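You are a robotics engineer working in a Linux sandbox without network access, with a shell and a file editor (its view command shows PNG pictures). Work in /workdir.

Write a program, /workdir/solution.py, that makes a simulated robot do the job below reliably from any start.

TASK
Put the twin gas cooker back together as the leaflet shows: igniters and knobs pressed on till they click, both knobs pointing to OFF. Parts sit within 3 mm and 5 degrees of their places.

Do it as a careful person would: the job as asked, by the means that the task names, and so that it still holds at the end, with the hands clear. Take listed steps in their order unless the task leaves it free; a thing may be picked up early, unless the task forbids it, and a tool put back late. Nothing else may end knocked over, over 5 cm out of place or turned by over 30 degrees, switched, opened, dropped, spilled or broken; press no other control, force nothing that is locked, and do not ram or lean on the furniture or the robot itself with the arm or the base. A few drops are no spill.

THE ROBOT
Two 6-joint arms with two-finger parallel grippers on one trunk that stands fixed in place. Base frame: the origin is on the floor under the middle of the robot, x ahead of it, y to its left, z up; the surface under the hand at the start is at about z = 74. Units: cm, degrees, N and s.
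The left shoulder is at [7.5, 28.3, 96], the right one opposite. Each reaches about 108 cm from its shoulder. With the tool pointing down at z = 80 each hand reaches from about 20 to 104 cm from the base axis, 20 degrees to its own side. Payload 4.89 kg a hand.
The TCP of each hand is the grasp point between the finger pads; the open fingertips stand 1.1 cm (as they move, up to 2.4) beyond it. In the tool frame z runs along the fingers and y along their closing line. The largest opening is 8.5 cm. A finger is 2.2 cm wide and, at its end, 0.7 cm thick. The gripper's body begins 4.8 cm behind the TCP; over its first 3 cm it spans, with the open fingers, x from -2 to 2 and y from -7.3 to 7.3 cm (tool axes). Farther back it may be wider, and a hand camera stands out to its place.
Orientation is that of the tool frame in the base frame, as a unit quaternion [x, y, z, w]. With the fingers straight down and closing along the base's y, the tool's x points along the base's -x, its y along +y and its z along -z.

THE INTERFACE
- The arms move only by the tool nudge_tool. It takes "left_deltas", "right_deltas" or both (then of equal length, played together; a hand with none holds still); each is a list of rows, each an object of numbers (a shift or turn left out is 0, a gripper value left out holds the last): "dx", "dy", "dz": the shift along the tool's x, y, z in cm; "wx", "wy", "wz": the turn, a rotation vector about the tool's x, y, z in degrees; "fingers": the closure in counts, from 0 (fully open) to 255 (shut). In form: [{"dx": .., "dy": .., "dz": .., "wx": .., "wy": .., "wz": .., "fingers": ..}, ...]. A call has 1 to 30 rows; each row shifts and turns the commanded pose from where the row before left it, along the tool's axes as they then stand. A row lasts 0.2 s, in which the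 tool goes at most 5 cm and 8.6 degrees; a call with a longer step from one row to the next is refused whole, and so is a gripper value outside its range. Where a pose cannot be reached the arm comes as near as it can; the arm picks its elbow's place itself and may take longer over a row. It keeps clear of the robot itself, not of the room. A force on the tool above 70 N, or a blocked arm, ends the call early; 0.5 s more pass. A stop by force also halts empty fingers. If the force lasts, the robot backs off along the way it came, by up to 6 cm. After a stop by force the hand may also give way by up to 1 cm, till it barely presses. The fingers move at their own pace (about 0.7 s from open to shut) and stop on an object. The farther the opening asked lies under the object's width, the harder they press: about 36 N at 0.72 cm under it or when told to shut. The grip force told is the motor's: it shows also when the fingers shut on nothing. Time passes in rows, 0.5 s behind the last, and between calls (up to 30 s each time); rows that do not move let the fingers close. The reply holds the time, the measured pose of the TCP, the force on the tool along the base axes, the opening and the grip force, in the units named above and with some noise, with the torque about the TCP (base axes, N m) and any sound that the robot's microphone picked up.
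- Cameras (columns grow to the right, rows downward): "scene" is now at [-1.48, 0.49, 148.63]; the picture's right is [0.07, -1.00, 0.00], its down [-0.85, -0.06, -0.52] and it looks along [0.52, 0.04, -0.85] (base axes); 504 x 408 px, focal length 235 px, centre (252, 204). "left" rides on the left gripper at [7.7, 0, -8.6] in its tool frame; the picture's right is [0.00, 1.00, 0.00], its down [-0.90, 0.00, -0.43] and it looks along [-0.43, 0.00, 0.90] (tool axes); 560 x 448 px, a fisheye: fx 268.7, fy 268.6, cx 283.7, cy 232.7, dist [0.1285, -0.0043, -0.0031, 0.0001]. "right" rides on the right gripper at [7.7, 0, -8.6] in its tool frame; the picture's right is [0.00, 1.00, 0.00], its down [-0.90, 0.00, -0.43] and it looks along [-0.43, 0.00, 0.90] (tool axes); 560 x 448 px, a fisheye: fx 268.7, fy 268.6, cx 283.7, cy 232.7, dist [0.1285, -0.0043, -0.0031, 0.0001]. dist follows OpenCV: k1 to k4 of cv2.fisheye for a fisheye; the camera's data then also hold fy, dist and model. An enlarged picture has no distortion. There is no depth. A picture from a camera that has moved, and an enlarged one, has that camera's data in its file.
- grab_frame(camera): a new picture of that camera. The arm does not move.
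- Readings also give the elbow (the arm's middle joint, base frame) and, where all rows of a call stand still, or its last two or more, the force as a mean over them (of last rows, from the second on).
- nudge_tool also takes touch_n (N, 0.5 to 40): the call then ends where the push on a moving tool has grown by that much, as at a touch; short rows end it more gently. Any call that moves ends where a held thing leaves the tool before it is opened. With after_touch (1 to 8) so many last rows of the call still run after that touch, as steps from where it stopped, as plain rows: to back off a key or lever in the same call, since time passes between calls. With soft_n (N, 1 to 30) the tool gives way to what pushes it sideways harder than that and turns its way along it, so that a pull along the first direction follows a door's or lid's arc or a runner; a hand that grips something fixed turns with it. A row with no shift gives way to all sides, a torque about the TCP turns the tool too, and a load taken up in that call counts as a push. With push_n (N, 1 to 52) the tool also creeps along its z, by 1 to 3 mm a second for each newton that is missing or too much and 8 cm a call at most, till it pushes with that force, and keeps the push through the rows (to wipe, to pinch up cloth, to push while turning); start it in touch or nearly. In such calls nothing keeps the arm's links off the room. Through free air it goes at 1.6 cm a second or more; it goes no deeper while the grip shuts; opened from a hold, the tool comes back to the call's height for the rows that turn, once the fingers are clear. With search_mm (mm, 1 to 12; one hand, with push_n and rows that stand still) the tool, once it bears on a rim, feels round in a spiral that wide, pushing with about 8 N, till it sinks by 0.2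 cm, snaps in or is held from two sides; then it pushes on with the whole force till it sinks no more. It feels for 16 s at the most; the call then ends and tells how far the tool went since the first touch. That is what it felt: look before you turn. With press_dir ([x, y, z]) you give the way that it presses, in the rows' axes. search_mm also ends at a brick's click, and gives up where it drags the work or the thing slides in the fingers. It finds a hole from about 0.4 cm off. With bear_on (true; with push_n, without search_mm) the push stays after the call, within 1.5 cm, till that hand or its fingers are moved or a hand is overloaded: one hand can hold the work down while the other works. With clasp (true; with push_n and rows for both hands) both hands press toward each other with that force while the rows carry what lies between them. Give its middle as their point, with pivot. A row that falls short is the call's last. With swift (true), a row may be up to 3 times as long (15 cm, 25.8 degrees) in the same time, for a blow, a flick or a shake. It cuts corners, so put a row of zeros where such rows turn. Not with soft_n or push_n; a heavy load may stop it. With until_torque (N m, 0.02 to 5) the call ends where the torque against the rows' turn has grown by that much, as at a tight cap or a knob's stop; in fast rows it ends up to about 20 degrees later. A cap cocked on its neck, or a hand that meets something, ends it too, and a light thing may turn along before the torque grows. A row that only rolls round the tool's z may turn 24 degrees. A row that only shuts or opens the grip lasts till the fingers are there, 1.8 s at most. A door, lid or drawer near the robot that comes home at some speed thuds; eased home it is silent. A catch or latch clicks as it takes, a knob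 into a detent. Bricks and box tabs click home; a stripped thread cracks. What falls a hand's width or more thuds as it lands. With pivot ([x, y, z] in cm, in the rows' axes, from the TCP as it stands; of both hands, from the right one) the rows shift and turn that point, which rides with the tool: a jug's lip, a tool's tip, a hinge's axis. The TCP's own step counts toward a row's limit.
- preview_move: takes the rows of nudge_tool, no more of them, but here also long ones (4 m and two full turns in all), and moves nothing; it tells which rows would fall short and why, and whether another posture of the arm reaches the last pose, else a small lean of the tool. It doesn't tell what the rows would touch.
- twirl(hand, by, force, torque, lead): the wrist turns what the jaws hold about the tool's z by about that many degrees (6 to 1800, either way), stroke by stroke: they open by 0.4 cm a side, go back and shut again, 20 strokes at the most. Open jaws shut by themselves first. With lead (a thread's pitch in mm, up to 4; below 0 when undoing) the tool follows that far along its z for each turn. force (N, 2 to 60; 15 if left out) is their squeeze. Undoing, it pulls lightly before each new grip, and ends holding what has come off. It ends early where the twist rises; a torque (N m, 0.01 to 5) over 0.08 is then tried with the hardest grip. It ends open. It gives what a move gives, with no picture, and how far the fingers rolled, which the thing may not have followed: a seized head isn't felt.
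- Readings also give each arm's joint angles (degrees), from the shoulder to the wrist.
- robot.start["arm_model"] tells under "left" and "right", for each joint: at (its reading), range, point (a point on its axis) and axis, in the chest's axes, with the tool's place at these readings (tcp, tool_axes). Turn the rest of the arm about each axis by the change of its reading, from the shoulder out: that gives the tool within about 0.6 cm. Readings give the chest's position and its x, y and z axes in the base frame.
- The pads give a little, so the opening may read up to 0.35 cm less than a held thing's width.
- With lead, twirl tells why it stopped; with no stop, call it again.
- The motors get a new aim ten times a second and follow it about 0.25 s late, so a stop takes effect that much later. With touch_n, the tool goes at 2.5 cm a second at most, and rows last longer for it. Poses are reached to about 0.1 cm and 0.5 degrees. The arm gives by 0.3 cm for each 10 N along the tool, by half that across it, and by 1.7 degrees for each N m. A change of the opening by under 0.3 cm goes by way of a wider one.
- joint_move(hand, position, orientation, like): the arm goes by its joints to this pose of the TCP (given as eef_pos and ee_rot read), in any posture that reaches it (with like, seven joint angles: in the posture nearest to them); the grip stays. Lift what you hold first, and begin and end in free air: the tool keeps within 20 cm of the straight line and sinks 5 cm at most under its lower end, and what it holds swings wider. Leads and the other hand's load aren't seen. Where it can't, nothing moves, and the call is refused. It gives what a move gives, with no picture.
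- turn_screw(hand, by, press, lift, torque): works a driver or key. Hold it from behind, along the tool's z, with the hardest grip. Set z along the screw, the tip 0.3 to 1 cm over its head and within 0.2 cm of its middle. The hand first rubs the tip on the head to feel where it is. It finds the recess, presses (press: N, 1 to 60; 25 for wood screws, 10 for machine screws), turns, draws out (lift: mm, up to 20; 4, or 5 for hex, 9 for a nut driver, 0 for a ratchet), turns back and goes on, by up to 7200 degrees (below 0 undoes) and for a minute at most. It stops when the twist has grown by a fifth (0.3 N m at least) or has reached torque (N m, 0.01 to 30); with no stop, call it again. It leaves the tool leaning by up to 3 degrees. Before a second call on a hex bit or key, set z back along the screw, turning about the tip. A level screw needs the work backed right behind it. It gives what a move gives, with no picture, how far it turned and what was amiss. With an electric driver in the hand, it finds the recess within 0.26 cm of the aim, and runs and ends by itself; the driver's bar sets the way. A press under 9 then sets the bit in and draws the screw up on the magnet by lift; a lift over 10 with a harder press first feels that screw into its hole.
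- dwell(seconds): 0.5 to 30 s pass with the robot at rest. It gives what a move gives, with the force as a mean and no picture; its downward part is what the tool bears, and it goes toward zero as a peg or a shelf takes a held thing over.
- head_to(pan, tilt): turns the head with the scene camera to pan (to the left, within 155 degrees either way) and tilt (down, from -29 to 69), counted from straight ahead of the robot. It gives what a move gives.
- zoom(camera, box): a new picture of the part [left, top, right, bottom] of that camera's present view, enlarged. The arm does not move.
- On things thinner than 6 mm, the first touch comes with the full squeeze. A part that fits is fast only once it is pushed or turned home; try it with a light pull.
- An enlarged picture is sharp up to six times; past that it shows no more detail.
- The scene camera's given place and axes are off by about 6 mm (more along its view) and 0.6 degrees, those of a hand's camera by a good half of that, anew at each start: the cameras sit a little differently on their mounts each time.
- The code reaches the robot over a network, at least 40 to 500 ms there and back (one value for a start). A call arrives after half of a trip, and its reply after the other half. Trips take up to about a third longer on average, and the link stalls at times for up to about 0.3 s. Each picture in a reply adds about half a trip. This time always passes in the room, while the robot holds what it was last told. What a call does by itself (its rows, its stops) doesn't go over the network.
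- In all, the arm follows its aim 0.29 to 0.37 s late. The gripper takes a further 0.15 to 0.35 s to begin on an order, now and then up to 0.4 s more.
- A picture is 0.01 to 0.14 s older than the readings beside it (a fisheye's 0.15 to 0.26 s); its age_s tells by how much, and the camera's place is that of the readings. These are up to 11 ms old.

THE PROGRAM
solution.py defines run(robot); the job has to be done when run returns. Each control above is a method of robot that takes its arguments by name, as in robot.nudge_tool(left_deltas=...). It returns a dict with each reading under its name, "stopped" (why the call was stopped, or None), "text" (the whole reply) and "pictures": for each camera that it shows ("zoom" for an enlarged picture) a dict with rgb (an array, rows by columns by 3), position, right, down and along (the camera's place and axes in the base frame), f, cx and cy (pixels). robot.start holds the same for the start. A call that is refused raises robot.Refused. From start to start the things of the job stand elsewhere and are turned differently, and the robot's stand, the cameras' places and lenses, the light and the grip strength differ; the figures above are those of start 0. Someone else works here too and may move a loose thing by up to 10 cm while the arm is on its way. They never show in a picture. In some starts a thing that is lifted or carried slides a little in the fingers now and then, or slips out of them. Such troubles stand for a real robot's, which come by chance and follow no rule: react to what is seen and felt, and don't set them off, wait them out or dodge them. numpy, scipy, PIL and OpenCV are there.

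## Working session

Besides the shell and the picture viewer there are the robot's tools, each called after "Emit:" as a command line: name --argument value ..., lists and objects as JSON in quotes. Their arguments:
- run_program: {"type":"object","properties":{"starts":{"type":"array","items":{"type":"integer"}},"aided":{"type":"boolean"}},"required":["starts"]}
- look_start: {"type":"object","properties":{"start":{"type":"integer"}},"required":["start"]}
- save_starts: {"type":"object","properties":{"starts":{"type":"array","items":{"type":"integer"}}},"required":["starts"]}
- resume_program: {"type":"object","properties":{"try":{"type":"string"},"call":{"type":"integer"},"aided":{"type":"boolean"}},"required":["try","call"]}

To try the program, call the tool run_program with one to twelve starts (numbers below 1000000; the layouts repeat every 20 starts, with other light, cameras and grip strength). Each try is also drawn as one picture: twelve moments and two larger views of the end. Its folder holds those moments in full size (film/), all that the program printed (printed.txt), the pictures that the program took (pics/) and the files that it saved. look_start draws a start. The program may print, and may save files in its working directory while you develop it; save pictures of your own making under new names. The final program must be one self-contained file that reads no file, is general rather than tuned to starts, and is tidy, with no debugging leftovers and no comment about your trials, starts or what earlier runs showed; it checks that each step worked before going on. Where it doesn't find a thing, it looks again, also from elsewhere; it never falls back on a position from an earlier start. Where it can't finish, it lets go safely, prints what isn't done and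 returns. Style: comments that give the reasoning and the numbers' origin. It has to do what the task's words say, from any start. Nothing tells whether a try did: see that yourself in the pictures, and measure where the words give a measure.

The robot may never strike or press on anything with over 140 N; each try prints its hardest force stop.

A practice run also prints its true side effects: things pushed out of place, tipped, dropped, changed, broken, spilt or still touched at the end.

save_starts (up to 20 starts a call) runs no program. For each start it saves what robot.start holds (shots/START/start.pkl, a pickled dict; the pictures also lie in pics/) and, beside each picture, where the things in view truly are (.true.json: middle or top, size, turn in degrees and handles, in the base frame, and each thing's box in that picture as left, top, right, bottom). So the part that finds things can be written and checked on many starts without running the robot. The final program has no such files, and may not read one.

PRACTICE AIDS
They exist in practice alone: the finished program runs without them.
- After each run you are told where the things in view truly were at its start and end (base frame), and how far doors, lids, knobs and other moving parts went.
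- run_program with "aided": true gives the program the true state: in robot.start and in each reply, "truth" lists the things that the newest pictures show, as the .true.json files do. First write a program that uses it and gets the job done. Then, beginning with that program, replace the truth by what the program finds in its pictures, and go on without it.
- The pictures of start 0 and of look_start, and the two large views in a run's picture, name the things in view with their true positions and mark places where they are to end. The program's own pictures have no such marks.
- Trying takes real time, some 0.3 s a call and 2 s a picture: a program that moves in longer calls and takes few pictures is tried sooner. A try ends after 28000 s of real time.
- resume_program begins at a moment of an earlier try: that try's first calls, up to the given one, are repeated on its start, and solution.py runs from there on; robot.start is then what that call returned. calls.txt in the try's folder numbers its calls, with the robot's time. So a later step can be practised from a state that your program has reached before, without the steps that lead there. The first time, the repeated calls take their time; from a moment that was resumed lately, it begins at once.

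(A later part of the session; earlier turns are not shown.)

```bash
cd /workdir; cat src/s1_geo.py src/s2_things.py
```

```text
"""Puts the twin gas cooker together in the leaflet's order.

Everything is found by laying the outlines of simple shapes over the pictures. The hand cameras
are first set right on the cooker's jets and spindles. Then each part is looked at closely,
picked up, looked at again in the fingers, lowered till it touches, pushed home and checked.
Lengths are in cm, angles in degrees and forces in N.
"""
import re
from collections import Counter
from contextlib import suppress
from copy import copy
from dataclasses import dataclass, replace
from itertools import islice, product

import cv2
import numpy as np
from scipy.spatial.transform import Rotation

# ---------------------------------------------------------------- poses

UP = np.array([0.0, 0.0, 1.0])
NOTHING = np.zeros((0, 3))  # no points at all
DOWN = np.diag([-1.0, 1.0, -1.0])  # the tool with its fingers down, closing along the base's y


def turn(x=0.0, y=0.0, z=0.0):
    return Rotation.from_rotvec([x, y, z], degrees=True).as_matrix()


def rotvec(R):
    return Rotation.from_matrix(R).as_rotvec(degrees=True)


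def between(a, b):
    """The angle of the turn from one orientation to another."""
    return np.linalg.norm(rotvec(a.T @ b))


def unit(v):
    return v / np.maximum(np.linalg.norm(v, axis=-1, keepdims=True), 1e-9)


def wrap(angle):
    return (angle + 180) % 360 - 180


def heading(R):
    """The turn of a tool or part about the vertical, read from its y axis."""
    return np.degrees(np.arctan2(-R[0, 1], R[1, 1]))


def tilt(R):
    """The angle between a part's axis and the vertical."""
    return np.degrees(np.arccos(np.clip(R[2, 2], -1, 1)))


def circle(radius, z=0.0, count=12):
    a = np.arange(count) * 2 * np.pi / count
    return np.c_[radius * np.cos(a), radius * np.sin(a), np.full(count, z)]


def grid(step, *reach):
    """Shifts a step apart, up to the given reach either way along x, y and, if given, z."""
    axes = [step * np.arange(-round(r / step), round(r / step) + 1) for r in (*reach, 0)[:3]]
    return np.stack(np.meshgrid(*axes), -1).reshape(-1, 3)


def tilts(step, most):
    """Turns that point a part's axis all round, a step apart and up to the given tilt."""
    angles = np.arange(0, most + 1, step)
    counts = np.maximum(np.round(360 * np.sin(np.radians(angles)) / step), 1).astype(int)
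    return np.array([turn(*angle * way)
                     for angle, count in zip(angles, counts) for way in circle(1, count=count)])


class Pose:
    """A frame. Called on points it maps them out of itself, and a @ b chains two frames."""

    def __init__(self, p=(0, 0, 0), R=None):
        self.p = np.array(p, float)
        self.R = np.eye(3) if R is None else R

    def __matmul__(self, other):
        return Pose(self(other.p), self.R @ other.R)

    def __call__(self, points):
        return np.asarray(points) @ self.R.T + self.p

    def inv(self):
        return Pose(-self.p @ self.R, self.R.T)

    def raised(self, dz):
        return Pose(self.p + dz * UP, self.R)

    def back(self, distance):
        """A tool drawn back along its fingers."""
        return self @ Pose((0, 0, -distance))

    def turned(self, x=0.0, y=0.0, z=0.0, about=(0, 0, 0)):
        """Turned about one of its own points and its own axes."""
        R = turn(x, y, z)
        return self @ Pose(about - R @ about, R)

    def changed(self, change, about=(0, 0, 0)):
        """Shifted by the first three numbers and turned by the last three, in its own axes."""
        return (self @ Pose(change[:3])).turned(*change[3:], about=about)


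def blend(a, b, t):
    """The pose a fraction t of the way from a to b."""
    return Pose(a.p + t * (b.p - a.p), a.R @ turn(*t * rotvec(a.R.T @ b.R)))


def apart(a, b):
    """The distance between two poses, seen from above."""
    return np.linalg.norm((a.p - b.p)[:2])


# ---------------------------------------------------------------- the hand

# The hand camera's place and axes in the tool frame, from the robot's description.
LENS = Pose([7.68, 0, -8.56], turn(y=-25.5) @ turn(z=90))
WRIST = 24.2  # from the TCP back to where the last two joints' axes cross


def tip_depth(width):
    """How far the fingertips stand beyond the TCP: they swing on links 5.7 cm long, from 1.1 cm
    when open to 2.4 cm when shut."""
    return 1.1 + 0.942 * (np.sqrt(5.7 ** 2 - (width / 2 - 0.5) ** 2) - 4.3)


def gripper_boxes(width):
    """What the fingers, their links and the palm hide from the hand's own camera."""
    tip, gap = tip_depth(width), width / 2
    half = [((-1.15, gap + 0.02, tip - 4), (1.15, gap + 0.85, tip + 0.05)),
            ((-1.15, gap + 0.02, tip - 4), (1.15, gap + 1.5, tip - 0.6)),
            ((-2, gap - 0.1, -8), (2, gap + 3, tip - 3.6)),
            ((-2, 0, -8), (2, 7.3, tip - 5.8))]
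    return np.array(half + [((a[0], -b[1], a[2]), (b[0], -a[1], b[2])) for a, b in half])


def hand_points(width):
    """Points on the outside of the hand, in the tool frame, to keep clear of other things."""
    tip, gap = tip_depth(width), width / 2
    finger = [(x, gap + y, tip - z) for x in np.linspace(-1.1, 1.1, 5)
              for y, z in ((0, 0), (0.27, 0), (0.53, 0), (0.8, 0), (1.4, 1), (1.5, 2.5))]
    links = [(x, y, z) for x in (-2, 0, 2)
             for y, z in ((gap + 1, tip - 4), (gap + 3, tip - 4), (6.3 + gap / 4, -6))]
    camera = [(x, y, z) for x in (-6, 6.3, 8.2, 10) for y in (0, 1.6) for z in (-8.2, -11.5)]
    half = np.array(finger + links + camera)
    wrist = [circle(r, z) for r, z in ((3.8, -4.8), (4, -12), (6, -20), (14, -WRIST))]
    return np.vstack([half, half * (1, -1, 1), *wrist])


# ---------------------------------------------------------------- shapes


def behind_boxes(points, eye, boxes):
    """Which points have one of the boxes (low corner, high corner) between them and the eye."""
    ray = eye - points + 1e-9
    ends = (boxes[:, :, None] - points) / ray
    enter, leave = ends.min(1).max(-1), ends.max(1).min(-1)
    return (np.maximum(enter, 0) < np.minimum(leave, 1)).any(0)


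class Shape:
    """A thing in its own frame. Its bulk is made of upright tubes (x, y, inner radius, outer
    radius, low z, high z) and boxes; its edges are level rims (x, y, radius, z) and straight
    lines. The spots are points of it that have the named colour."""

    def __init__(self, tubes=(), rims=(), lines=(), boxes=(), colour=None, spots=None):
        self.tubes, self.rims, self.lines = tubes, rims, list(lines)
        self.boxes = np.reshape(boxes, (-1, 2, 3))
        self.colour, self.spots = colour, spots
        self.extent = np.linalg.norm(self.points(50), axis=1).max(initial=0)

    def hides(self, points, eye):
        x, y, inner, outer, low, high = np.reshape(self.tubes, (-1, 6)).T[..., None]
        skin = 0.06  # so that a rim isn't hidden by the tube that it lies on
        x, y, z = points[:, 0] - x, points[:, 1] - y, points[:, 2]
        dx, dy, dz = (eye - points + 1e-9).T
        ends = (low + skin - z) / dz, (high - skin - z) / dz
        enter, leave = np.maximum(np.minimum(*ends), 0), np.minimum(np.maximum(*ends), 1)
        nearest = np.clip(-(x * dx + y * dy) / (dx * dx + dy * dy), enter, leave)
        r = [np.hypot(x + t * dx, y + t * dy) for t in (nearest, enter, leave)]
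        hit = (enter < leave) & (r[0] < outer - skin) & (np.maximum(r[1], r[2]) > inner + skin)
        return hit.any(0) | (len(self.boxes) > 0 and behind_boxes(points, eye, self.boxes))

    def distance(self, points):
        """From the bulk to the nearest of the points."""
        gaps = [np.linalg.norm(points - np.clip(points, *box), axis=1) for box in self.boxes]
        for x, y, inner, outer, low, high in self.tubes:
            r, z = np.hypot(points[:, 0] - x, points[:, 1] - y), points[:, 2]
            gaps.append(np.hypot(r - np.clip(r, inner, outer), z - np.clip(z, low, high)))
        return np.min(gaps)

    def points(self, step):
        """Points all over the bulk, a step apart at most."""
        def span(a, b):
            return np.linspace(a, b, 2 + int((b - a) / step))

        rings = [circle(r, z, max(12, int(6.3 * r / min(step, 1)))) + (x, y, 0)
                 for x, y, inner, outer, low, high in self.tubes
                 for r in span(inner, outer) for z in span(low, high)]
        faces = [np.stack(np.meshgrid(span(*x), span(*y), z), -1).reshape(-1, 3)
                 for x, y, z in self.boxes.transpose(0, 2, 1)]
        return np.vstack([NOTHING, *rings, *faces])

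    def outline(self, eye, spacing, most=96):
        """Points on the edges that the eye sees, and the edges' directions there."""
        points, along, lines = [NOTHING], [NOTHING], list(self.lines)
        for x, y, r, z in self.rims:
            around = circle(1, 0, int(np.clip(2 * np.pi * r / spacing, 16, most)))
            points.append((x, y, z) + r * around)
            along.append(around[:, [1, 0, 2]] * (-1, 1, 0))
        for x, y, _, r, *heights in self.tubes:  # a tube's sides show where sight grazes them
            far, bearing = np.hypot(eye[0] - x, eye[1] - y), np.arctan2(eye[1] - y, eye[0] - x)
            if far > 1.2 * r:
                for a in bearing + np.array([1, -1]) * np.arccos(r / far):
                    lines.append([(x + r * np.cos(a), y + r * np.sin(a), z) for z in heights])
        for a, b in np.reshape(lines, (-1, 2, 3)):
            sight = unit(eye - a)
            count = int(min(np.linalg.norm(b - a - (b - a) @ sight * sight) / spacing, most / 4))
            points.append(a + (np.arange(count)[:, None] + 0.5) / max(count, 1) * (b - a))
            along.append(np.tile(unit(b - a), (count, 1)))
        points, along = np.vstack(points), np.vstack(along)
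        seen = ~self.hides(points, eye)
        return points[seen], along[seen]


# ---------------------------------------------------------------- the cooker and its parts
# All sizes were measured in close pictures and by touch. A part's frame has its origin in the
# middle of its foot. The cooker's lies on its top between the jets, with x toward its back.


def lathe(tubes, rims, **more):
    return Shape([(0, 0, *tube) for tube in tubes], [(0, 0, *rim) for rim in rims], **more)


def twice(items):
    """The tubes or rims of the left burner, together with those of the right."""
    return [(x, side * y, *rest) for x, y, *rest in items for side in (1, -1)]


def oblong(x0, x1, y, z0, z1=None):
    """The four sides of an oblong that spans from -y to y and may slope from z0 to z1."""
    z1 = z0 if z1 is None else z1
    corners = [(x0, -y, z0), (x1, -y, z1), (x1, y, z1), (x0, y, z0)]
    return list(zip(corners, corners[1:] + corners[:1]))


# Jets, igniter pins, and spindles with their dark collars: each has one plain outline.
MARKS = Shape(twice([(0, 9, 0, 0.85, 0, 1.3), (0, 4.7, 0, 0.23, 0, 0.85),
                     (-11.3, 9, 0, 0.28, 0, 0.95)]),
              twice([(0, 9, 0.85, 1.3), (0, 9, 0.85, 0), (-11.3, 9, 0.7, 0.1)]))
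# The whole cooker adds the raised ring round each burner and the top's bevelled border.
COOKER = Shape(MARKS.tubes + twice([(0, 9, 5.79, 6.12, 0, 0.6)]),
               MARKS.rims + twice([(0, 9, 5.79, 0.6), (0, 9, 6.11, 0.6), (0, 9, 5.77, 0.04),
                                   (0, 9, 6.32, 0.03)]),
               oblong(-14.85, 8.85, 17.85, 0), [((-15, -18, -5), (9, 18, -0.2))])
COOKER_HEIGHT = 5.0
# The leaflet leans back from its front foot, where its frame lies.
LEAFLET_FACE = Shape(lines=oblong(0, 15, 21, 0, 26.5))
LEAFLET = Shape(boxes=[((1.67 * k, -21, 0), (19.3, 21, 3.3 * (k + 1))) for k in range(8)])


@dataclass(eq=False)
class Kind:
    name: str
    shape: Shape
    radius: float
    height: float
    seat: tuple  # of the left one, in the cooker's frame
    lead: float  # how far above its seat it first meets what guides it
    grip: float  # the width between the pads
    tips: float  # the fingertips' height over its foot
    waist: tuple  # the height and the width at which it is taken aslant
    wall: float = 0.0  # too wide for the fingers, it is pinched by its wall at this radius
    clicks: bool = False

    @property
    def middle(self):
        return UP * self.height / 2


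@dataclass(eq=False)
class Part:
    kind: Kind
    pose: Pose
    clicked: bool = False

    @property
    def middle(self):
        return self.pose(self.kind.middle)


IGNITER = Kind(  # held above its wide foot, or a finger would meet the burner's raised ring
    'spark igniter',
    lathe([(0, 0.74, 0, 0.95), (0, 0.6, 0.95, 2.4), (0, 0.1, 2.6, 3.1)],
          [(0.35, 0), (0.73, 0.04), (0.74, 0.95), (0.6, 2.4), (0.42, 2.63)],
          colour='grey', spots=circle(0.35, 2.3)),
    radius=0.75, height=3.1, seat=(0, 4.7, 0), lead=0.9, grip=1.3, tips=1.25, waist=(1.85, 1.3),
    clicks=True)
BASE = Kind(
    'burner base',
    lathe([(0.93, 2.58, 0, 1.79), (0.93, 1.4, 1.79, 2.43)],
          [(2.58, 0), (2.58, 1.79), (1.49, 1.83), (1.37, 2.43), (0.93, 2.43)],
          colour='pale', spots=circle(2, 1.7)),
    radius=2.6, height=2.4, seat=(0, 9, 0), lead=1.4, grip=5.2, tips=0.5, waist=(0.9, 5.2))
RING = Kind(
    'flame ring',
    lathe([(1.53, 2.38, 0, 1.08), (1.53, 1.88, 1.08, 1.73)],
          [(2.38, 0.05), (2.38, 1.08), (1.99, 1.13), (1.87, 1.73), (1.53, 1.73)],
          colour='brass', spots=np.vstack([circle(r, 1.1) for r in (1.6, 1.95, 2.3)])),
    radius=2.4, height=1.7, seat=(0, 9, 1.8), lead=0.6, grip=4.8, tips=0.2, waist=(0.55, 4.8))
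CAP = Kind(
    'burner cap',
    lathe([(2.05, 2.68, 0, 0.95), (0, 2.68, 0.6, 0.95)], [(2.05, 0), (2.7, 0.05), (2.66, 0.95)],
          colour='dark', spots=circle(1.8, 0.9)),
    radius=2.7, height=1.15, seat=(0, 9, 2.9), lead=0.6, grip=5.4, tips=0.15, waist=(0.55, 5.4))
GUARD = Kind(  # bare steel that mirrors the table, so it has no colour of its own
    'wind guard',
    lathe([(6.45, 6.6, 0, 5.2)], [(6.44, 5.2), (6.61, 5.22), (6.6, 0.03), (6.44, 0.03)],
          colour='not dark', spots=circle(4.5, 2)),
    radius=6.6, height=5.2, seat=(0, 9, 0), lead=0.6, grip=0.3, tips=3.0, waist=(3.6, 0.3),
    wall=6.55)
PAN = Kind(
    'crepe pan',
    lathe([(7.61, 7.97, 0.7, 2.5), (0, 7.97, 0.7, 1.25), (0, 6.3, 0, 0.7)],
          [(7.97, 2.5), (7.61, 2.5)], colour='dark', spots=circle(5, 1.25)),
    radius=8.0, height=2.5, seat=(0, 9, 4.5), lead=0.7, grip=0.5, tips=1.3, waist=(1.85, 0.5),
    wall=7.78)
KNOB = Kind(  # held by its bar, whose white stripe lies along x and so points to OFF when seated
    'gas knob',
    lathe([(0, 1.7, 0, 0.85), (0, 1.53, 0.85, 1.22)], [(1.7, 0.05), (1.7, 0.85), (1.53, 1.22)],
          lines=oblong(-1.45, 1.45, 0.45, 2.55) + oblong(0.3, 1.4, 0.14, 2.6),
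          boxes=[((-1.4, -0.4, 1.2), (1.4, 0.4, 2.5))], colour='red', spots=circle(1.2, 0.9)),
    radius=1.7, height=2.6, seat=(-11.3, 9, 0.2), lead=0.75, grip=1.0, tips=1.4, waist=(0.5, 3.4),
    clicks=True)
ORDER = [IGNITER, BASE, RING, CAP, GUARD, PAN, KNOB]  # the leaflet's
```

```bash
cd /workdir; cat src/s3_see.py src/s4_arm.py
```

```text
# ---------------------------------------------------------------- pictures


class View:
    """A picture with its camera's pose and, for a hand camera, the hand's pose and opening."""

    def __init__(self, picture, camera, tool=None, width=None):
        self.rgb = picture['rgb'].astype(np.float32)
        self.camera, self.tool, self.width = camera, tool, width
        self.f = np.array([picture['f'], picture.get('fy', picture['f'])])
        self.centre = np.array([picture['cx'], picture['cy']]) - 0.5  # counted from pixel middles
        self.dist = picture.get('dist')
        self.zoom = max(1.0, (self.f[0] / 270) ** 0.5)  # edges are wider in an enlarged picture
        self.gradients, self.ignored = {}, np.zeros(self.rgb.shape[:2], bool)
        # Shares of the three channels hardly change with the light. The green table's red lies 0.1
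        # of their sum under its green (0.04 in glare), that of steel and black paint 0.02 over it.
        red, green, blue = np.moveaxis(self.rgb, -1, 0)
        total = red + green + blue + 15
        self.redness, yellow = (red - green) / total, (green - blue) / total
        table = self.redness < -0.03
        grey = (self.redness > -0.045) & (self.redness < 0.09) & (yellow < 0.1)
        # Brightness is judged against the table's. Black paint has up to 0.8 of it in glare, cast
        # metal 1.0 or more, and steel in shade 0.6. A close picture may show too little table.
        blind = table.mean() < 0.2
        light = total / np.median(total[table | blind])
        masks = {'table': table, 'not dark': table | blind | (light > 0.55), 'grey': grey,
                 'pale': grey & (blind | (light > 0.7)), 'dark': grey & (blind | (light < 1.1)),
                 'brass': (self.redness > -0.02) & (yellow > 0.06),
                 'red': (self.redness > 0.1) & (yellow < 0.13)}
        self.colours = {name: mask.astype(np.float32) for name, mask in masks.items()}

    def pixels(self, q):
        """Where points, given in the camera's frame, lie in the picture."""
        if self.dist is None:
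            return q[..., :2] / np.maximum(q[..., 2:], 1e-3) * self.f + self.centre
        r = np.hypot(q[..., 0], q[..., 1]) + 1e-9
        angle = np.arctan2(r, q[..., 2])
        bent = angle * np.polyval([*self.dist[::-1], 1], angle * angle)
        return q[..., :2] * (bent / r)[..., None] * self.f + self.centre

    def project(self, points):
        return self.pixels(self.camera.inv()(points))

    def shows(self, points, others=()):
        """Which points are in the picture and hidden by neither the hand nor the other things."""
        px = self.project(points)
        seen = np.all((px > 2) & (px < np.array(self.rgb.shape[1::-1]) - 3), -1)
        if self.tool is not None:
            back = self.tool.inv()
            seen &= ~behind_boxes(back(points), back(self.camera.p), gripper_boxes(self.width))
        rays = unit(points - self.camera.p)
        for shape, pose in others:
            way = pose.p - self.camera.p
            if (rays @ way).max(initial=0) ** 2 > way @ way - shape.extent ** 2:  # a ray comes near
                back = pose.inv()
                seen &= ~shape.hides(back(points), back(self.camera.p))
        return seen

    def outline(self, shape, pose, others=()):
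        """The shape's edge points that show here, three pixels apart, with their directions (both
        in its own frame), and what share of its outline that is."""
        eye = pose.inv()(self.camera.p)
        points, along = shape.outline(eye, 3 * np.linalg.norm(eye) / self.f[0])
        seen = self.shows(pose(points), others)
        return points[seen], along[seen], seen.sum() / max(len(seen), 1)

    def ground(self, z):
        """Where each pixel's ray meets the level z."""
        q = (np.dstack(np.meshgrid(*map(np.arange, self.rgb.shape[1::-1]))) - self.centre) / self.f
        if self.dist is not None:
            q = cv2.fisheye.undistortPoints(q, np.eye(3), np.array(self.dist))
        rays = np.dstack([q, np.ones(q.shape[:2])]) @ self.camera.R.T
        return self.camera.p + rays * (z - self.camera.p[2]) / np.minimum(rays[..., 2:], -1e-3)

    def ignoring(self, pixels):
        """A copy in which the edges at these pixels no longer count."""
        view = copy(self)
        view.gradients, view.ignored = {}, self.ignored | pixels
        return view

    def traced(self, things):
        """The pixels along the things' edges."""
        lines = np.zeros(self.rgb.shape[:2], np.uint8)
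        for shape, pose in things:
            eye = pose.inv()(self.camera.p)
            points = pose(shape.outline(eye, np.linalg.norm(eye) / self.f[0], most=1000)[0])
            for x, y in self.project(points[self.shows(points, things)]):
                cv2.circle(lines, (round(x), round(y)), round(2 * self.zoom), 1, -1)
        return lines > 0

    def unchanged(self, old, z):
        """The pixels round which nothing has come since an old view from about the same place.
        Only fine detail is compared, give or take a pixel, since the arms cast soft shadows."""
        new, then = (cv2.GaussianBlur(image, (0, 0), 1.2) - cv2.GaussianBlur(image, (0, 0), 8)
                     for image in (np.log(self.rgb + 12), np.log(old.rgb + 12)))
        px = old.project(self.ground(z))
        change = np.maximum(new - sample(cv2.dilate(then, None), px),
                            sample(cv2.erode(then, None), px) - new).max(-1)
        # The grain stays under 0.03; the faintest part, an igniter on the steel, makes 0.1.
        blobs = cv2.morphologyEx(np.uint8(change > 0.04), cv2.MORPH_OPEN, np.ones((3, 3)))
        return cv2.dilate(blobs * (self.colours['table'] == 0), np.ones((11, 11))) == 0

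    def coloured(self, colour, points):
        """The share of the points (along the last axis but one) that have the colour."""
        return sample(self.colours[colour], self.project(points)).mean((-1, -2))

    def edge(self, px, normal, blur):
        """The squared gradient at the pixels: what runs across an edge with that normal less what
        runs along it, and all of it. The root of the brightness evens out light and shade."""
        if blur not in self.gradients:
            image = cv2.GaussianBlur(np.sqrt(self.rgb + 4), (0, 0), blur)
            x, y = (cv2.Sobel(image, cv2.CV_32F, *way, scale=1 / 8) for way in ((1, 0), (0, 1)))
            a, b, total = (g.sum(2) for g in (x * x - y * y, 2 * x * y, x * x + y * y))
            self.gradients[blur] = np.dstack([a, b, total])
            self.gradients[blur][self.ignored, :2] = 0
        a, b, total = np.moveaxis(sample(self.gradients[blur], px), -1, 0)
        x, y = np.moveaxis(normal, -1, 0)
        return a * (x * x - y * y) + b * 2 * x * y, total

    def nearest_edges(self, px, normal, reach):
        """How far along its normal each pixel's edge lies, within reach, and how far that edge is
        to be trusted. Both reach and distance are in pixels of a plain picture's sharpness."""
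        reach = reach * self.zoom
        steps = np.arange(-reach - 0.5, reach + 0.51, 0.5)
        across, _ = self.edge(px[:, None] + steps[:, None] * normal[:, None], normal[:, None],
                              0.7 * self.zoom)
        steep = np.sqrt(np.maximum(across, 0))
        before, here, after = steep[:, :-2], steep[:, 1:-1], steep[:, 2:]
        worth = (here >= before) * (here > after) * here * np.exp(-1.4 * (steps[1:-1] / reach) ** 2)
        best = np.arange(len(px)), worth.argmax(1)
        a, b, c = before[best], here[best], after[best]
        fraction = 0.25 * (a - c) / np.minimum(a - 2 * b + c, -1e-9)  # the top of a parabola
        found = worth[best] > 0
        trust = b ** 2 / (b ** 2 + (0.12 / self.zoom) ** 2)  # fainter edges may be grain
        return (steps[1:-1][best[1]] + fraction) / self.zoom * found, trust * found


def sample(image, px):
    """The image's channels at the pixels. OpenCV wants these laid out as a picture."""
    flat = px.reshape(-1, 2).astype(np.float32)
    block = np.resize(flat, (-(-len(flat) // 256), 256, 2))
    out = cv2.remap(image, block, None, cv2.INTER_LINEAR, borderMode=cv2.BORDER_REPLICATE)
    return out.reshape(block.size // 2, -1)[:len(flat)].reshape(*px.shape[:-1], -1)


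def normals(px, ahead):
    return unit(ahead - px)[..., ::-1] * (-1, 1)


def likeness(shape, pose, views, shifts=np.zeros((1, 3)), others=(), blur=1.0):
    """How well the views show the shape at the pose, for each shift of it: 1 if all of its outline
    lies on edges that run its way, about 0 by chance. Near views count most."""
    total, weights, most = np.zeros(len(shifts)), 1e-9, 0
    for view in views:
        points, along, share = view.outline(shape, pose, others)
        if len(points) < 8:
            continue
        some = np.linspace(0, len(points) - 1, min(len(points), 120)).astype(int)
        points, ahead = pose(points[some]), pose(points[some] + 0.01 * along[some])
        normal = normals(view.project(points), view.project(ahead))
        across, steep = view.edge(view.project(points + shifts[:, None]), normal, blur * view.zoom)
        grain = 0.004 / (blur * view.zoom) ** 2  # fainter gradients are the camera's noise
        score = (across / (steep + grain)).mean(1)
        if shape.colour:  # glare and shade may take the colour out of most spots
            spots = pose(shape.spots)
            spots = spots[view.shows(spots, others)]
            if len(spots):
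                score *= np.minimum(3 * view.coloured(shape.colour, spots + shifts[:, None]), 1)
        weight = share / np.sum((view.camera.p - pose.p) ** 2)
        total, weights, most = total + weight * score, weights + weight, max(most, share)
    return total / weights * min(2.5 * most, 1)


def exactness(shape, pose, views, others=()):
    """The share of the outline that lies right on an edge. Likeness is much the same for fits a
    pixel or two apart, such as on a wall's inner and outer rim; this tells them apart."""
    hits = [[0]]
    for view in views:
        points, along, _ = view.outline(shape, pose, others)
        if len(points):
            px = view.project(pose(points))
            normal = normals(px, view.project(pose(points + 0.01 * along)))
            gap, trust = view.nearest_edges(px, normal, 2)
            hits.append(trust * np.exp(-(gap / 0.6) ** 2))
    return np.concatenate(hits).mean()


def best(found):
    """Pairs of a score and a pose, the highest score first."""
    return sorted(found, key=lambda item: -item[0])


def finest(shape, fits, views, others, lead=0.0):
    """Of close fits, each a likeness and a pose, the most exact; the first may be given a lead."""
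    merits = [score + exactness(shape, pose, views, others) / 2 for score, pose in fits]
    merits[0] += lead
    return fits[np.argmax(merits)]


def search(shape, poses, views, shifts, others=(), blur=1.0, peaks=1):
    """Each of the poses at its best shift, or at its best few, with the likeness there."""
    found = []
    for pose in poses:
        scores = likeness(shape, pose, views, shifts, others, blur)
        for _ in range(peaks):
            shift = shifts[scores.argmax()]
            found.append((scores.max(), Pose(pose.p + shift, pose.R)))
            scores[np.linalg.norm(shifts - shift, axis=1) < 0.25] = -1
    return best(found)


def refine(shape, pose, views, spread, others=(), about=(0, 0, 0), reaches=(4, 3, 2, 1.5)):
    """Draws the outline onto the nearest edges by least squares, within ever fewer pixels.

    `spread` says how far the pose may be off along and about its own axes; six more numbers say
    the same of the camera on its mount. Returns the better pose and the mount's error."""
    spread = np.r_[spread, np.zeros(12 - len(spread))]
    free, change = np.flatnonzero(spread), np.zeros(12)
    stiffness = spread[free] ** -2.0

    def project(view, change, points):
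        camera = view.camera.changed(change[6:])
        return view.pixels((camera.inv() @ pose.changed(change[:6], about))(points))

    for reach in reaches:
        slopes, gaps, trust = [np.zeros((0, len(free)))], [[]], [[]]
        for view in views:
            points, along, _ = view.outline(shape, pose.changed(change[:6], about), others)
            if len(points):
                px = project(view, change, points)
                normal = normals(px, project(view, change, points + 0.01 * along))
                gap, sure = view.nearest_edges(px, normal, reach)
                moved = [project(view, change + 0.01 * np.eye(12)[i], points) - px for i in free]
                slopes.append((100 * np.array(moved) * normal).sum(-1).T / view.zoom)
                gaps.append(gap)
                trust.append(sure)
        slopes, gaps, trust = np.vstack(slopes), np.concatenate(gaps), np.concatenate(trust)
        step = np.zeros(len(free))
        for scale in reach * np.array([0.6, 0.4, 0.3, 0.3]):  # stray edges lose their say
            # Neighbouring points err together, so each counts as if good to two pixels only.
            weight = trust / (1 + ((gaps - slopes @ step) / scale) ** 2) ** 2 / 4
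            step = np.linalg.solve((slopes.T * weight) @ slopes + np.diag(stiffness),
                                   (slopes.T * weight) @ gaps - stiffness * change[free])
        change[free] += step
    return pose.changed(change[:6], about), change[6:]


def settle(kind, pose, views, spread, others=(), about=(0, 0, 0)):
    """The exact pose of a part that is known to within a few pixels, with its likeness."""
    if kind is KNOB:
        turns = [pose.turned(z=angle) for angle in range(-90, 90, 10)]
        pose = search(kind.shape, turns, views, grid(0.15, 0.3, 0.3), others)[0][1]
        ends = [(x, 0, 2.6) for x in (0.5, 0.85, 1.2)]
        lead = [sample(view.redness, view.project(end(ends))).mean()
                for view in views for end in (pose, pose.turned(z=180))]
        if sum(lead[::2]) > sum(lead[1::2]):  # the pointer is at the whiter end of the bar
            pose = pose.turned(z=180)
        spread = (*spread[:5], 5)
    pose, _ = refine(kind.shape, pose, views, spread, others, about)
    return likeness(kind.shape, pose, views, others=others)[0], pose


def align(cooker, views):
    """A first estimate of the cooker's pose and of the camera's shift on its mount. A shift of the
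    cooker is the same in all views, while the camera's turns with the hand; each view tells the
    difference of the two, across its line of sight."""
    rows, seen = [np.diag([0.1, 0.1, 0.3, 0.3, 0.3, 0.3])], [np.zeros(6)]  # both are small
    for view in views:
        shift = search(COOKER, [cooker], [view], grid(0.15, 3, 3), blur=2)[0][1].p - cooker.p
        sight = unit(cooker.p - view.camera.p)
        across = np.eye(3) - np.outer(sight, sight)
        rows.append(across @ np.c_[np.eye(3), -view.camera.R])
        seen.append(across @ shift)
    shifts = np.linalg.lstsq(np.vstack(rows), np.concatenate(seen), rcond=None)[0]
    return Pose(cooker.p + shifts[:3], cooker.R), np.r_[shifts[3:], 0, 0, 0]


def nearest(views, point, count=2):
    """The views from nearest above a point; those in which the fingers hide it come last."""
    return sorted(views, key=lambda view: np.linalg.norm((view.camera.p - point)[:2])
                  - 50 * view.shows(point + circle(2, count=4)).mean())[:count]


# ---------------------------------------------------------------- the arms


class Setback(Exception):
    """A step went wrong in a way that looking again may mend; a part may have been lost in it."""

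    def __init__(self, text, lost=None):
        super().__init__(text)
        self.lost = lost


class Arm:
    """An arm with its hand and camera. `held` is the kind of part in the fingers, if any, and
    `grasp` is that part's pose in the tool frame."""

    def __init__(self, robot, name):
        self.robot, self.name, self.reply = robot, name, robot.start
        self.aim, self.landings = self.tool, 1  # the commanded pose, and how well it is known
        self.held, self.grasp = None, Pose()
        self.clicked = False
        self.strength = 0.0  # the grip force
        self.mount = np.zeros(6)  # how far the camera sits off its given place
        self.fisheye = View(robot.start['pictures'][name], Pose())
        model = robot.start['arm_model'][name]
        self.base = np.array(model['point'][0][:2]) + robot.start['chest position'][:2]
        self.side = np.sign(self.base[1])
        # The wrist stands this far to one side of the plane in which the arm bends.
        self.offset = (np.array(model['tcp']) - model['point'][0]) @ model['axis'][1]

    def reading(self, key):
        return self.reply[f'{self.name}_{key}']

    @property
    def tool(self):
        return Pose(self.reading('eef_pos'), Rotation.from_quat(self.reading('ee_rot')).as_matrix())

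    @property
    def width(self):
        return self.reading('width')

    @property
    def load(self):
        """The pose of what is held, or the tool's own if the hand is empty."""
        return self.tool @ self.grasp

    def call(self, control, **arguments):
        """Uses a control and listens: a catch snaps as it takes, and pops if it comes undone."""
        reply = control(**arguments)
        for sound in re.findall(r'\b(snap|pop)\b', reply['text']):
            self.clicked = sound == 'snap'
        return reply

    def adjust(self, change, views):
        """Corrects the camera's place on its mount, also for the views already taken."""
        self.mount = self.mount + change
        for view in views:
            view.camera = (view.tool @ LENS).changed(self.mount)

    def look(self, at=None):
        """A picture from the hand; given a point, one enlarged three times round it."""
        camera = (self.tool @ LENS).changed(self.mount)
        if at is None:
            reply = self.call(self.robot.grab_frame, camera=self.name)
        else:
            size = np.array(self.fisheye.rgb.shape[1::-1])
            x, y = map(int, np.clip(self.fisheye.pixels(camera.inv()(at)), 90, size - 90))
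            box = [x - 90, y - 90, x + 90, y + 90]
            reply = self.call(self.robot.zoom, camera=self.name, box=box)
        picture = reply['pictures'][self.name if at is None else 'zoom']
        dev_picture(self, picture, reply)  #DEV
        return View(picture, camera, self.tool, self.width)

    def look_at(self, kind, pose):
        """The wide parts fill the plain picture; the small ones are enlarged."""
        return self.look(None if kind.wall else pose(kind.middle))

    def azimuth(self, tool):
        d = tool.back(WRIST).p[:2] - self.base
        aside = np.arcsin(np.clip(self.offset / np.linalg.norm(d), -1, 1))
        return np.degrees(np.arctan2(d[1], d[0]) - aside)

    def roll(self, tool):
        """The last joint's angle at a tool pose; it has 175 degrees either way."""
        return wrap(heading(tool.R) - self.azimuth(tool))

    def stretch(self, tool):
        """How far the wrist is from the arm's base."""
        return np.linalg.norm(tool.back(WRIST).p[:2] - self.base)

    def reaches(self, tool):
        """A quick test: the folded and the stretched arm's reach, less a margin."""
        return 28.5 < self.stretch(tool) < 89 and abs(self.roll(tool)) < 168

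    def can_follow(self, tools):
        """The robot's own test, which also knows its body and the other arm."""
        rows = self.rows(self.path(tools, Pose(), 1000, 60))
        try:
            reply = self.robot.preview_move(**{f'{self.name}_deltas': rows})
        except self.robot.Refused:  # more than two full turns in all
            return False
        return 'fall short' not in reply['text']

    def rows(self, poses):
        steps = [a.inv() @ b for a, b in zip([self.aim] + poses, poses)]
        return [dict(zip(('dx', 'dy', 'dz', 'wx', 'wy', 'wz'), map(float, [*s.p, *rotvec(s.R)])))
                for s in steps]

    def path(self, goals, grasp, pace, twist=8.4):
        """Tool poses, at most `pace` cm and `twist` degrees apart, that take the frame `grasp`
        through the goals on straight lines."""
        poses, a = [], self.aim
        for goal in goals:
            b = goal @ grasp.inv()
            # The wrist has to turn the way that keeps it off its stop, which may be the longer one.
            spin = self.roll(b) + self.azimuth(b) - self.roll(a) - self.azimuth(a)
            start, end = a @ grasp, Pose(goal.p, turn(z=-spin) @ goal.R)
            angle = abs(spin) + between(start.R, end.R)
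            length = np.linalg.norm(end.p - start.p) + np.radians(angle) * np.linalg.norm(grasp.p)
            # Easing in and out makes the middle rows 1.4 times as long as the mean.
            count = int(np.ceil(1.4 * max(length / pace, angle / twist, 0.01)))
            for t in np.arange(1, count + 1) / count:
                t -= 0.06 * np.sin(2 * np.pi * t)
                frame = blend(start, end, t)
                poses.append(Pose(frame.p, turn(z=spin * t) @ frame.R) @ grasp.inv())
            a = b
        return poses

    def send(self, rows, **options):
        """Plays rows; tells whether they all ran."""
        self.reply = self.call(self.robot.nudge_tool, **{f'{self.name}_deltas': rows}, **options)
        dev_call(self, options)  #DEV
        whole = not self.reply['stopped'] and 'out of reach' not in self.reply['text']
        if not whole or 'push_n' in options or 'soft_n' in options:
            self.aim, self.landings = self.tool, 0
        if self.held and (self.width < 0.1 or 'left the tool' in str(self.reply['stopped'])):
            part, self.held, self.grasp = Part(self.held, self.load), None, Pose()
            raise Setback(f'the {part.kind.name} slipped out of the fingers', part)
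        return whole

    def play(self, goals, pace, opening, **options):
        """Sends the rows that lead through the goals; tells whether they all ran."""
        poses = self.path(goals, self.grasp, pace)
        poses += poses[-1:] * 2  # at rest for a moment, since a picture is up to 0.26 s old
        for first in range(0, len(poses), 30):
            some = poses[first:first + 30]
            rows = self.rows(some)
            if opening is not None and first == 0:
                rows[0]['fingers'] = closure(opening)
            if not self.send(rows, **options):
                return False
            self.aim = some[-1]
        return True

    def move(self, *goals, pace=4.8, opening=None, **options):
        """Takes the load through the goals; tells whether it got there."""
        for goals in (goals, goals[-1:]):
            if not self.play(goals, pace, opening, **options):
                return False
            miss = self.aim.inv() @ self.tool  #DEV
            tool = self.tool
            if np.linalg.norm(self.aim.p - tool.p) < 0.4 and between(self.aim.R, tool.R) < 2:
                # Rows add to the commanded pose, which no reading shows. Each move lands about
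                # 0.5 mm from it, at random, so a running mean of the landings knows it best.
                self.landings = min(self.landings + 1, 4)
                self.aim = blend(self.aim, tool, 1 / self.landings)
                return True
            # Near the other arm a row may fall short unreported; the next ones go on from there.
            dev(f'MISS {miss.p.round(2)} {rotvec(miss.R).round(1)} F {self.reading("contact_force")}', np.linalg.norm(miss.p) > .9 or np.linalg.norm(rotvec(miss.R)) > 2)  #DEV
            self.aim, self.landings = tool, 1
        return False

    def set_fingers(self, opening):
        self.send([{'fingers': closure(opening)}])

    def press(self, force, rows=4, **options):
        """Pushes straight down."""
        self.send([{'dz': 0.0}] * rows, push_n=force, press_dir=[-float(c) for c in self.tool.R[2]],
                  **options)

    def let_go(self, opening):
        self.held, self.grasp = None, Pose()
        self.set_fingers(opening)


def closure(width):
    """The closure for an opening: 255 counts span the 8.5 cm."""
    return int(np.clip(round(255 - 30 * width), 0, 255))
```

```bash
cd /workdir; cat src/s5_world.py
```

```text
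# ---------------------------------------------------------------- what stands on the table

SURE = 0.45  # a thing's likeness is 0.6 to 0.95 in its true place; clutter seldom reaches this


class Relief:
    """A height map of the known things, on which a fallen part of some kind can be laid."""

    def __init__(self, world, kind):
        self.kind, self.table = kind, world.table
        self.step = 0.5 if kind.wall else 0.25
        self.size = int(320 / self.step)  # wide enough for all that the arms reach
        self.heights = np.full(self.size ** 2, self.table, np.float32)
        for shape, pose in world.things():
            points = pose(shape.points(0.7 * self.step))
            np.maximum.at(self.heights, self.cells(points + 160), points[:, 2])
        # The map fattens things by a cell; what is left after thinning them is surely solid.
        self.solid = cv2.erode(self.heights.reshape(self.size, -1), np.ones((3, 3))).ravel()
        # Turns so close that the rim moves by half a centimetre from one to the next. The guard
        # is the same either way up, and a pan steeper than 60 degrees couldn't be taken anyway.
        angle = 5 if kind.wall else 10
        self.turns = tilts(angle, {GUARD: 90, PAN: 60}.get(kind, 180))
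        axes = self.turns[:, :, 2]
        self.neighbours = axes @ axes.T > np.cos(np.radians(1.6 * angle))
        self.body, self.undersides = kind.shape.points(0.7 * self.step), []
        for R in self.turns:
            points = (self.body[np.argsort(self.body @ R[2])] - kind.middle) @ R.T
            cells, lowest = np.unique(self.cells(points), return_index=True)
            self.undersides.append((cells, points[lowest, 2].astype(np.float32)))

    def cells(self, points):
        return np.round(points[:, :2] / self.step).astype(int) @ (self.size, 1)

    def sunk(self, pose):
        """How deep the part would stick in other things."""
        points = pose(self.body)
        return (self.solid[self.cells(points + 160)] - points[:, 2]).max()

    def rests(self, square, reach):
        """The ways in which the part can lie with its middle over a square, as poses, each with its
        shifts. It lies still where no slightly different turn would bring its middle lower."""
        middles = grid(self.step, reach, reach) + square
        under = self.cells(middles + 160)[:, None]
        heights = np.array([(self.heights[under + cells] - depths).max(1)
                            for cells, depths in self.undersides])
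        for R, z, neighbours in zip(self.turns, heights, self.neighbours):
            still = (z < heights[neighbours].min(0) + 0.03) & (z < self.table + 20)
            if still.any():
                places = np.c_[middles[still, :2], z[still]]
                yield Pose(places.mean(0) - R @ self.kind.middle, R), places - places.mean(0)


class World:
    """Where the cooker, the leaflet and the parts are. A part is loose, seated, or lost since it
    was last seen. A seat is a kind and a side: 1 for the left burner and -1 for the right."""

    def __init__(self, cooker, leaflet):
        self.cooker, self.leaflet = cooker, leaflet
        self.loose, self.seated, self.lost = [], [], []
        self.views, self.first_views = [], []  # of the last look round, and of the first
        self.near, self.far = np.full(2, -np.inf), np.full(2, np.inf)  # the table's corners

    @property
    def table(self):
        return self.cooker.p[2] - COOKER_HEIGHT

    def seat(self, kind, side):
        return self.cooker @ Pose(np.multiply(kind.seat, (1, side, 1)))

    def empty_seats(self):
        return [(kind, side) for kind in ORDER for side in (-1, 1)
                if (kind, side) not in self.seated]

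    def in_seat(self, pose, kind, side, slack=0.3):
        """Within the task's 3 mm and 5 degrees."""
        off = self.seat(kind, side).inv() @ pose
        return (np.hypot(*off.p[:2]) < slack and abs(off.p[2]) < 0.3 and tilt(off.R) < 4
                and (kind is not KNOB or abs(heading(off.R)) < 5))

    def stands(self, part):
        """Upright on the table."""
        return abs(part.pose.p[2] - self.table) < 0.4 and tilt(part.pose.R) < 5

    def enter(self, part, slack=0.3):
        """Books a part that has been seen from near as seated or as loose."""
        seats = [seat for seat in self.empty_seats()
                 if seat[0] is part.kind and self.in_seat(part.pose, *seat, slack)]
        if seats and (part.clicked or not part.kind.clicks):
            self.seated += seats
        else:
            self.loose.append(Part(part.kind, part.pose))

    def lose(self, part):
        self.loose = [other for other in self.loose if other is not part]
        self.lost.append(part)

    def fixtures(self, but=None):
        """The leaflet, the cooker and the seated parts, each as a shape and a pose."""
        return [(LEAFLET, self.leaflet), (COOKER, self.cooker)] + [
            (seat[0].shape, self.seat(*seat)) for seat in self.seated if seat != but]

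    def things(self, but=None):
        return self.fixtures(but) + [(p.kind.shape, p.pose) for p in self.loose if p is not but]

    def clearance(self, points, but=None):
        wall = self.far[0] - points[:, 0].max()  # it rises right behind the table
        return min(wall, *(shape.distance(pose.inv()(points)) for shape, pose in self.things(but)))

    def has_room(self, tool):
        """For the open hand, with a margin for what may lie about unknown."""
        return self.clearance(tool(hand_points(8.5))) > 3

    def in_sight(self, point, eye):
        return not any(shape.hides(pose.inv()([point]), pose.inv()(eye))[0]
                       for shape, pose in self.things())

    def inset(self, points):
        """How far inside the table's border the points lie."""
        return np.minimum(points[..., :2] - self.near, self.far - points[..., :2]).min(-1)

    def measure_table(self):
        """The table stands square to the robot, and spans the rows and columns of a centimetre
        grid in which more than stray bits are green."""
        points = grid(1, 60, 100) + (*self.cooker.p[:2].round(), self.table)
        shown = [view.shows(points, self.fixtures()) for view in self.views]
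        green = [seen * view.coloured('table', points[:, None])
                 for view, seen in zip(self.views, shown)]
        points = points[np.sum(green, 0) > 0.9 * np.sum(shown, 0)]
        for axis in (0, 1):
            lines, counts = np.unique(points[:, axis], return_counts=True)
            self.near[axis], self.far[axis] = lines[counts > 0.2 * counts.max()][[0, -1]] + (-1, 1)

    def green(self, points):
        """The largest share of the points that one of the views shows as bare table."""
        shown = [(view, view.shows(points, self.fixtures()[:2])) for view in self.views]
        return max((view.coloured('table', points[seen]) * seen.mean()
                    for view, seen in shown if seen.any()), default=0)

    def free_spots(self, part):
        """Places of bare table with room for the part and the fingers, the nearest first. They
        keep well off the table's border, since a part may roll when it is let go."""
        radius, origin = part.kind.radius, np.r_[part.pose.p[:2], self.table]
        disc = np.vstack([circle(r, count=24) for r in np.linspace(1, radius + 3, 5)])
        for shift in sorted(grid(4, 48, 48), key=np.linalg.norm)[int(self.stands(part)):]:
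            points = origin + shift + disc
            beside = points[np.linalg.norm(points - origin, axis=1) > radius + 1]
            if (self.inset(origin + shift) > 13 and self.clearance(points, part) > 0.8
                    and self.green(beside) > 0.85):
                yield Pose(origin + shift)

    # ---- following what is known

    def follow_cooker(self, views, others=()):
        """The cooker stands loose, so it is sought again wherever it seems to have left."""
        tubes = [(kind.seat[0], side * kind.seat[1], *tube[2:4], *np.add(tube[4:], kind.seat[2]))
                 for kind, side in self.seated for tube in kind.shape.tubes]
        body = Shape(COOKER.tubes + tubes, COOKER.rims, COOKER.lines, COOKER.boxes)
        before = likeness(body, self.cooker, views, others=others)[0]
        angles, shifts, blur = ((-1, 0, 1), grid(0.12, 0.6, 0.6), 1) if before > 0.6 else (
            range(-16, 17, 2), grid(0.4, 12, 12), 2)
        turned = [self.cooker.turned(z=angle) for angle in angles]
        pose = search(body, turned, views, shifts, others, blur)[0][1]
        pose, _ = refine(body, pose, views, (0.5, 0.5, 0, 0, 0, 1.5), others)
        after = likeness(body, pose, views, others=others)[0]
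        shift = np.linalg.norm(pose(circle(11)) - self.cooker(circle(11)), axis=1).max()
        dev(f'cooker {before:.2f} -> {after:.2f} shift {shift:.2f}')  #DEV
        if shift > 0.2 and after > max(before + 0.12, 0.6):  # else the first measure is better
            self.cooker = pose
            dev(f'COOKER MOVED {shift:.2f}', True)  #DEV

    def locate(self, kind, pose, views, reach, others):
        """A part within reach of the pose: its likeness and its pose. One picture tells height and
        tilt poorly, so these are only changed if that fits clearly better."""
        rough = search(kind.shape, [pose], views, grid(0.1, reach, reach), others, peaks=4)
        fits = [settle(kind, pose, views, (0.3, 0.3, 0, 0, 0), others) for _, pose in rough]
        score, pose = finest(kind.shape, fits, views, others)
        cocked = [pose.turned(*angle * way[:2], about=kind.radius * way[[1, 0, 2]] * (1, -1, 0))
                  for way in circle(1, count=8) for angle in (3, 6, 10)]  # raised on one side
        rough = search(kind.shape, [pose, *cocked], views, grid(0.1, 0.4, 0.4), others, 1.5)[:3]
        fits = [settle(kind, pose, views, (0.3, 0.3, 0.2, 3, 3), others) for _, pose in rough]
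        # The freedom alone gains up to 0.1; a pan cocked by 3 degrees gains 0.15 to 0.3.
        return finest(kind.shape, [(score, pose), *fits], views, others, lead=0.12)

    def has_left(self, kind, pose, but, slack):
        """Whether the views show the part's place, and the part isn't right in it."""
        views, others = nearest(self.views, pose.p), self.things(but)
        if max(view.outline(kind.shape, pose, others)[2] for view in views) < 0.4:
            return False
        score, seen = self.locate(kind, pose, views, slack, others)
        off = pose.inv() @ seen
        dev(f'check {kind.name} {score:.2f} {off.p.round(2)} {tilt(off.R):.1f}')  #DEV
        return score < SURE or np.linalg.norm(off.p) > slack or tilt(off.R) > 4

    def check_loose(self):
        for part in [part for part in self.loose if self.has_left(part.kind, part.pose, part, 0.8)]:
            dev(f'LEFT {part.kind.name}', True)  #DEV
            self.lose(part)

    def check_seats(self):
        """Takes back the seats whose parts have left them, as far as these lie open to view."""
        def covered(kind, side):
            above = ORDER[ORDER.index(kind) + 1:-1] if kind is not IGNITER else [GUARD]
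            return any((other, side) in self.seated for other in above
                       if (kind, other) != (CAP, GUARD))

        for seat in [seat for seat in self.seated
                     if not covered(*seat) and self.has_left(seat[0], self.seat(*seat), seat, 0.4)]:
            dev(f'UNSEATED {seat[0].name} {seat[1]}', True)  #DEV
            self.seated.remove(seat)
            self.lose(Part(seat[0], self.seat(*seat), clicked=True))

    # ---- finding what is not

    def squares(self, side):
        """The middles of squares that cover the table."""
        middles = grid(side, 60, 100) + (*self.cooker.p[:2], self.table)
        return middles[self.inset(middles) > 0]

    def unexplained(self, view, border=2):
        """The view without the known things' edges, the leaflet's print and the table's border."""
        ground, back = view.ground(self.table), self.leaflet.inv()
        leaflet = LEAFLET.hides(back(ground.reshape(-1, 3)), back(view.camera.p))
        return view.ignoring(view.traced(self.things()) | leaflet.reshape(ground.shape[:2])
                             | (np.abs(self.inset(ground)) < border))

    def changes(self):
        """The views of the last look round, with only what has come since the first."""
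        return [view.ignoring(view.unchanged(old, self.table + COOKER_HEIGHT / 2))
                for view in self.views for old in self.first_views
                if apart(view.camera, old.camera) < 2]

    def find_parts(self):
        """Searches for all the parts as they stand at first: upright on the table."""
        def vacant(kind, pose):
            return all(apart(pose, part.pose) > 0.8 * (kind.radius + part.kind.radius)
                       for part in self.loose)

        self.loose, self.lost = [], []
        squares, others = self.squares(5), self.fixtures()
        # Those with a colour of their own come first, as the plainer ones also fit over them.
        for kind in (KNOB, RING, PAN, CAP, BASE, GUARD, IGNITER):
            rough = best(search(kind.shape, [Pose(p)], nearest(self.views, p), grid(0.35, 2.5, 2.5),
                                others, 1.2)[0] for p in squares)
            rough = [pose for _, pose in rough if vacant(kind, pose)][:10]
            wanted = 2
            for score, pose in best(settle(kind, pose, nearest(self.views, pose.p),
                                           (0.5, 0.5, 0, 0, 0), others) for pose in rough):
                if (wanted and score > SURE and vacant(kind, pose)
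                        and self.green(pose(circle(kind.radius + 1.2))) > 0.3):
                    self.loose.append(Part(kind, pose))
                    wanted -= 1
                    dev(f'found {kind.name} {score:.2f} {pose.p.round(1)}')  #DEV
            self.lost += [Part(kind, self.cooker) for _ in range(wanted)]

    def suspects(self, kind, views):
        """The squares round which the views show enough that is neither table nor ignored."""
        relief, points = Relief(self, kind), self.squares(0.5)
        points[:, 2] = relief.heights[relief.cells(points + 160)] + 1
        odd = np.zeros(len(points), bool)
        for view in map(self.unexplained, views):
            strange = sample(~view.ignored * (1 - view.colours['table']), view.project(points))
            odd |= view.shows(points) & (strange[:, 0] > 0.5)
        return [p for p in self.squares(4) if 6 * kind.radius  # less than any part's own area
                < np.sum(np.hypot(*(points[odd] - p).T[:2]) < kind.radius + 2)]

    def sightings(self, kind, squares, views):
        """The likeliest poses of a part that may lie any way up, and on anything, in the
        squares, each with its likeness."""
        relief, others, rough = Relief(self, kind), self.things(), []
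        border = 0 if kind.wall else 2  # a straight edge can only pass for a piece of a small rim
        fresh = [self.unexplained(view, border) for view in views]
        for square in squares:
            some = nearest(fresh, square, 3)
            blur = (2.5 if kind.wall else 1.5) * some[0].zoom
            ways = best((likeness(kind.shape, way[0], some[:1], way[1], blur=blur).max(), way)
                        for way in relief.rests(square, 2))
            found = best(search(kind.shape, [pose], some, shifts, others, blur)[0]
                         for _, (pose, shifts) in ways[:max(8, 100 // len(squares))])
            rough += found[:max(2, 12 // len(squares))]
        found = [self.polish(kind, pose, fresh) for _, pose in best(rough)[:12]]
        found = [(score - max(relief.sunk(pose) - 0.25, 0), pose) for score, pose in found]
        # The map is too coarse to let a part sink into its seat.
        seats = [self.seat(*seat) for seat in self.empty_seats() if seat[0] is kind]
        return best(found + [self.polish(kind, seat, views) for seat in seats
                             if any(apart(seat, Pose(square)) < 3 for square in squares)])

    def identify(self, kind, place, views):
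        """The likeness and the pose of a part in close views. Turned over it has much the same
        outline, so of the two ways up it is given the one that accounts for more edges."""
        def evidence(found):
            edges = sum(len(view.outline(kind.shape, found[1], self.things())[0]) for view in views)
            return (found[0] - SURE) * edges

        found = self.sightings(kind, [place], views)[:1] or [(0, Pose(place))]
        if not kind.wall and found[0][0] > SURE:
            over = found[0][1].turned(x=180, about=kind.middle)
            found.append(self.polish(kind, over, [self.unexplained(view) for view in views]))
            dev(f'flip {[(round(float(f[0]), 2), round(tilt(f[1].R)), round(evidence(f))) for f in found]}')  #DEV
        return max(found, key=evidence)

    def polish(self, kind, pose, views):
        """The exact pose of a fallen part. Lying level is believed unless a tilt fits better."""
        views, others = nearest(views, pose.p, 3), self.things()
        angle, reach = (2.5, 0.45) if kind.wall else (5, 0.3)
        turned = [pose.turned(*angle * way[:2], about=kind.middle) for way in grid(1, 1, 1)]
        rough = search(kind.shape, turned, views, grid(0.15, reach, reach, 0.45), others,
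                       views[0].zoom)
        fits = [settle(kind, near, views, (0.2, 0.2, 0.2, angle, angle), others, kind.middle)
                for _, near in rough[:3]]
        level = [] if 1 < tilt(pose.R) < 179 else [self.locate(kind, pose, views, 0.5, others)]
        return finest(kind.shape, level + fits, views, others, lead=0.07 * len(level))
```

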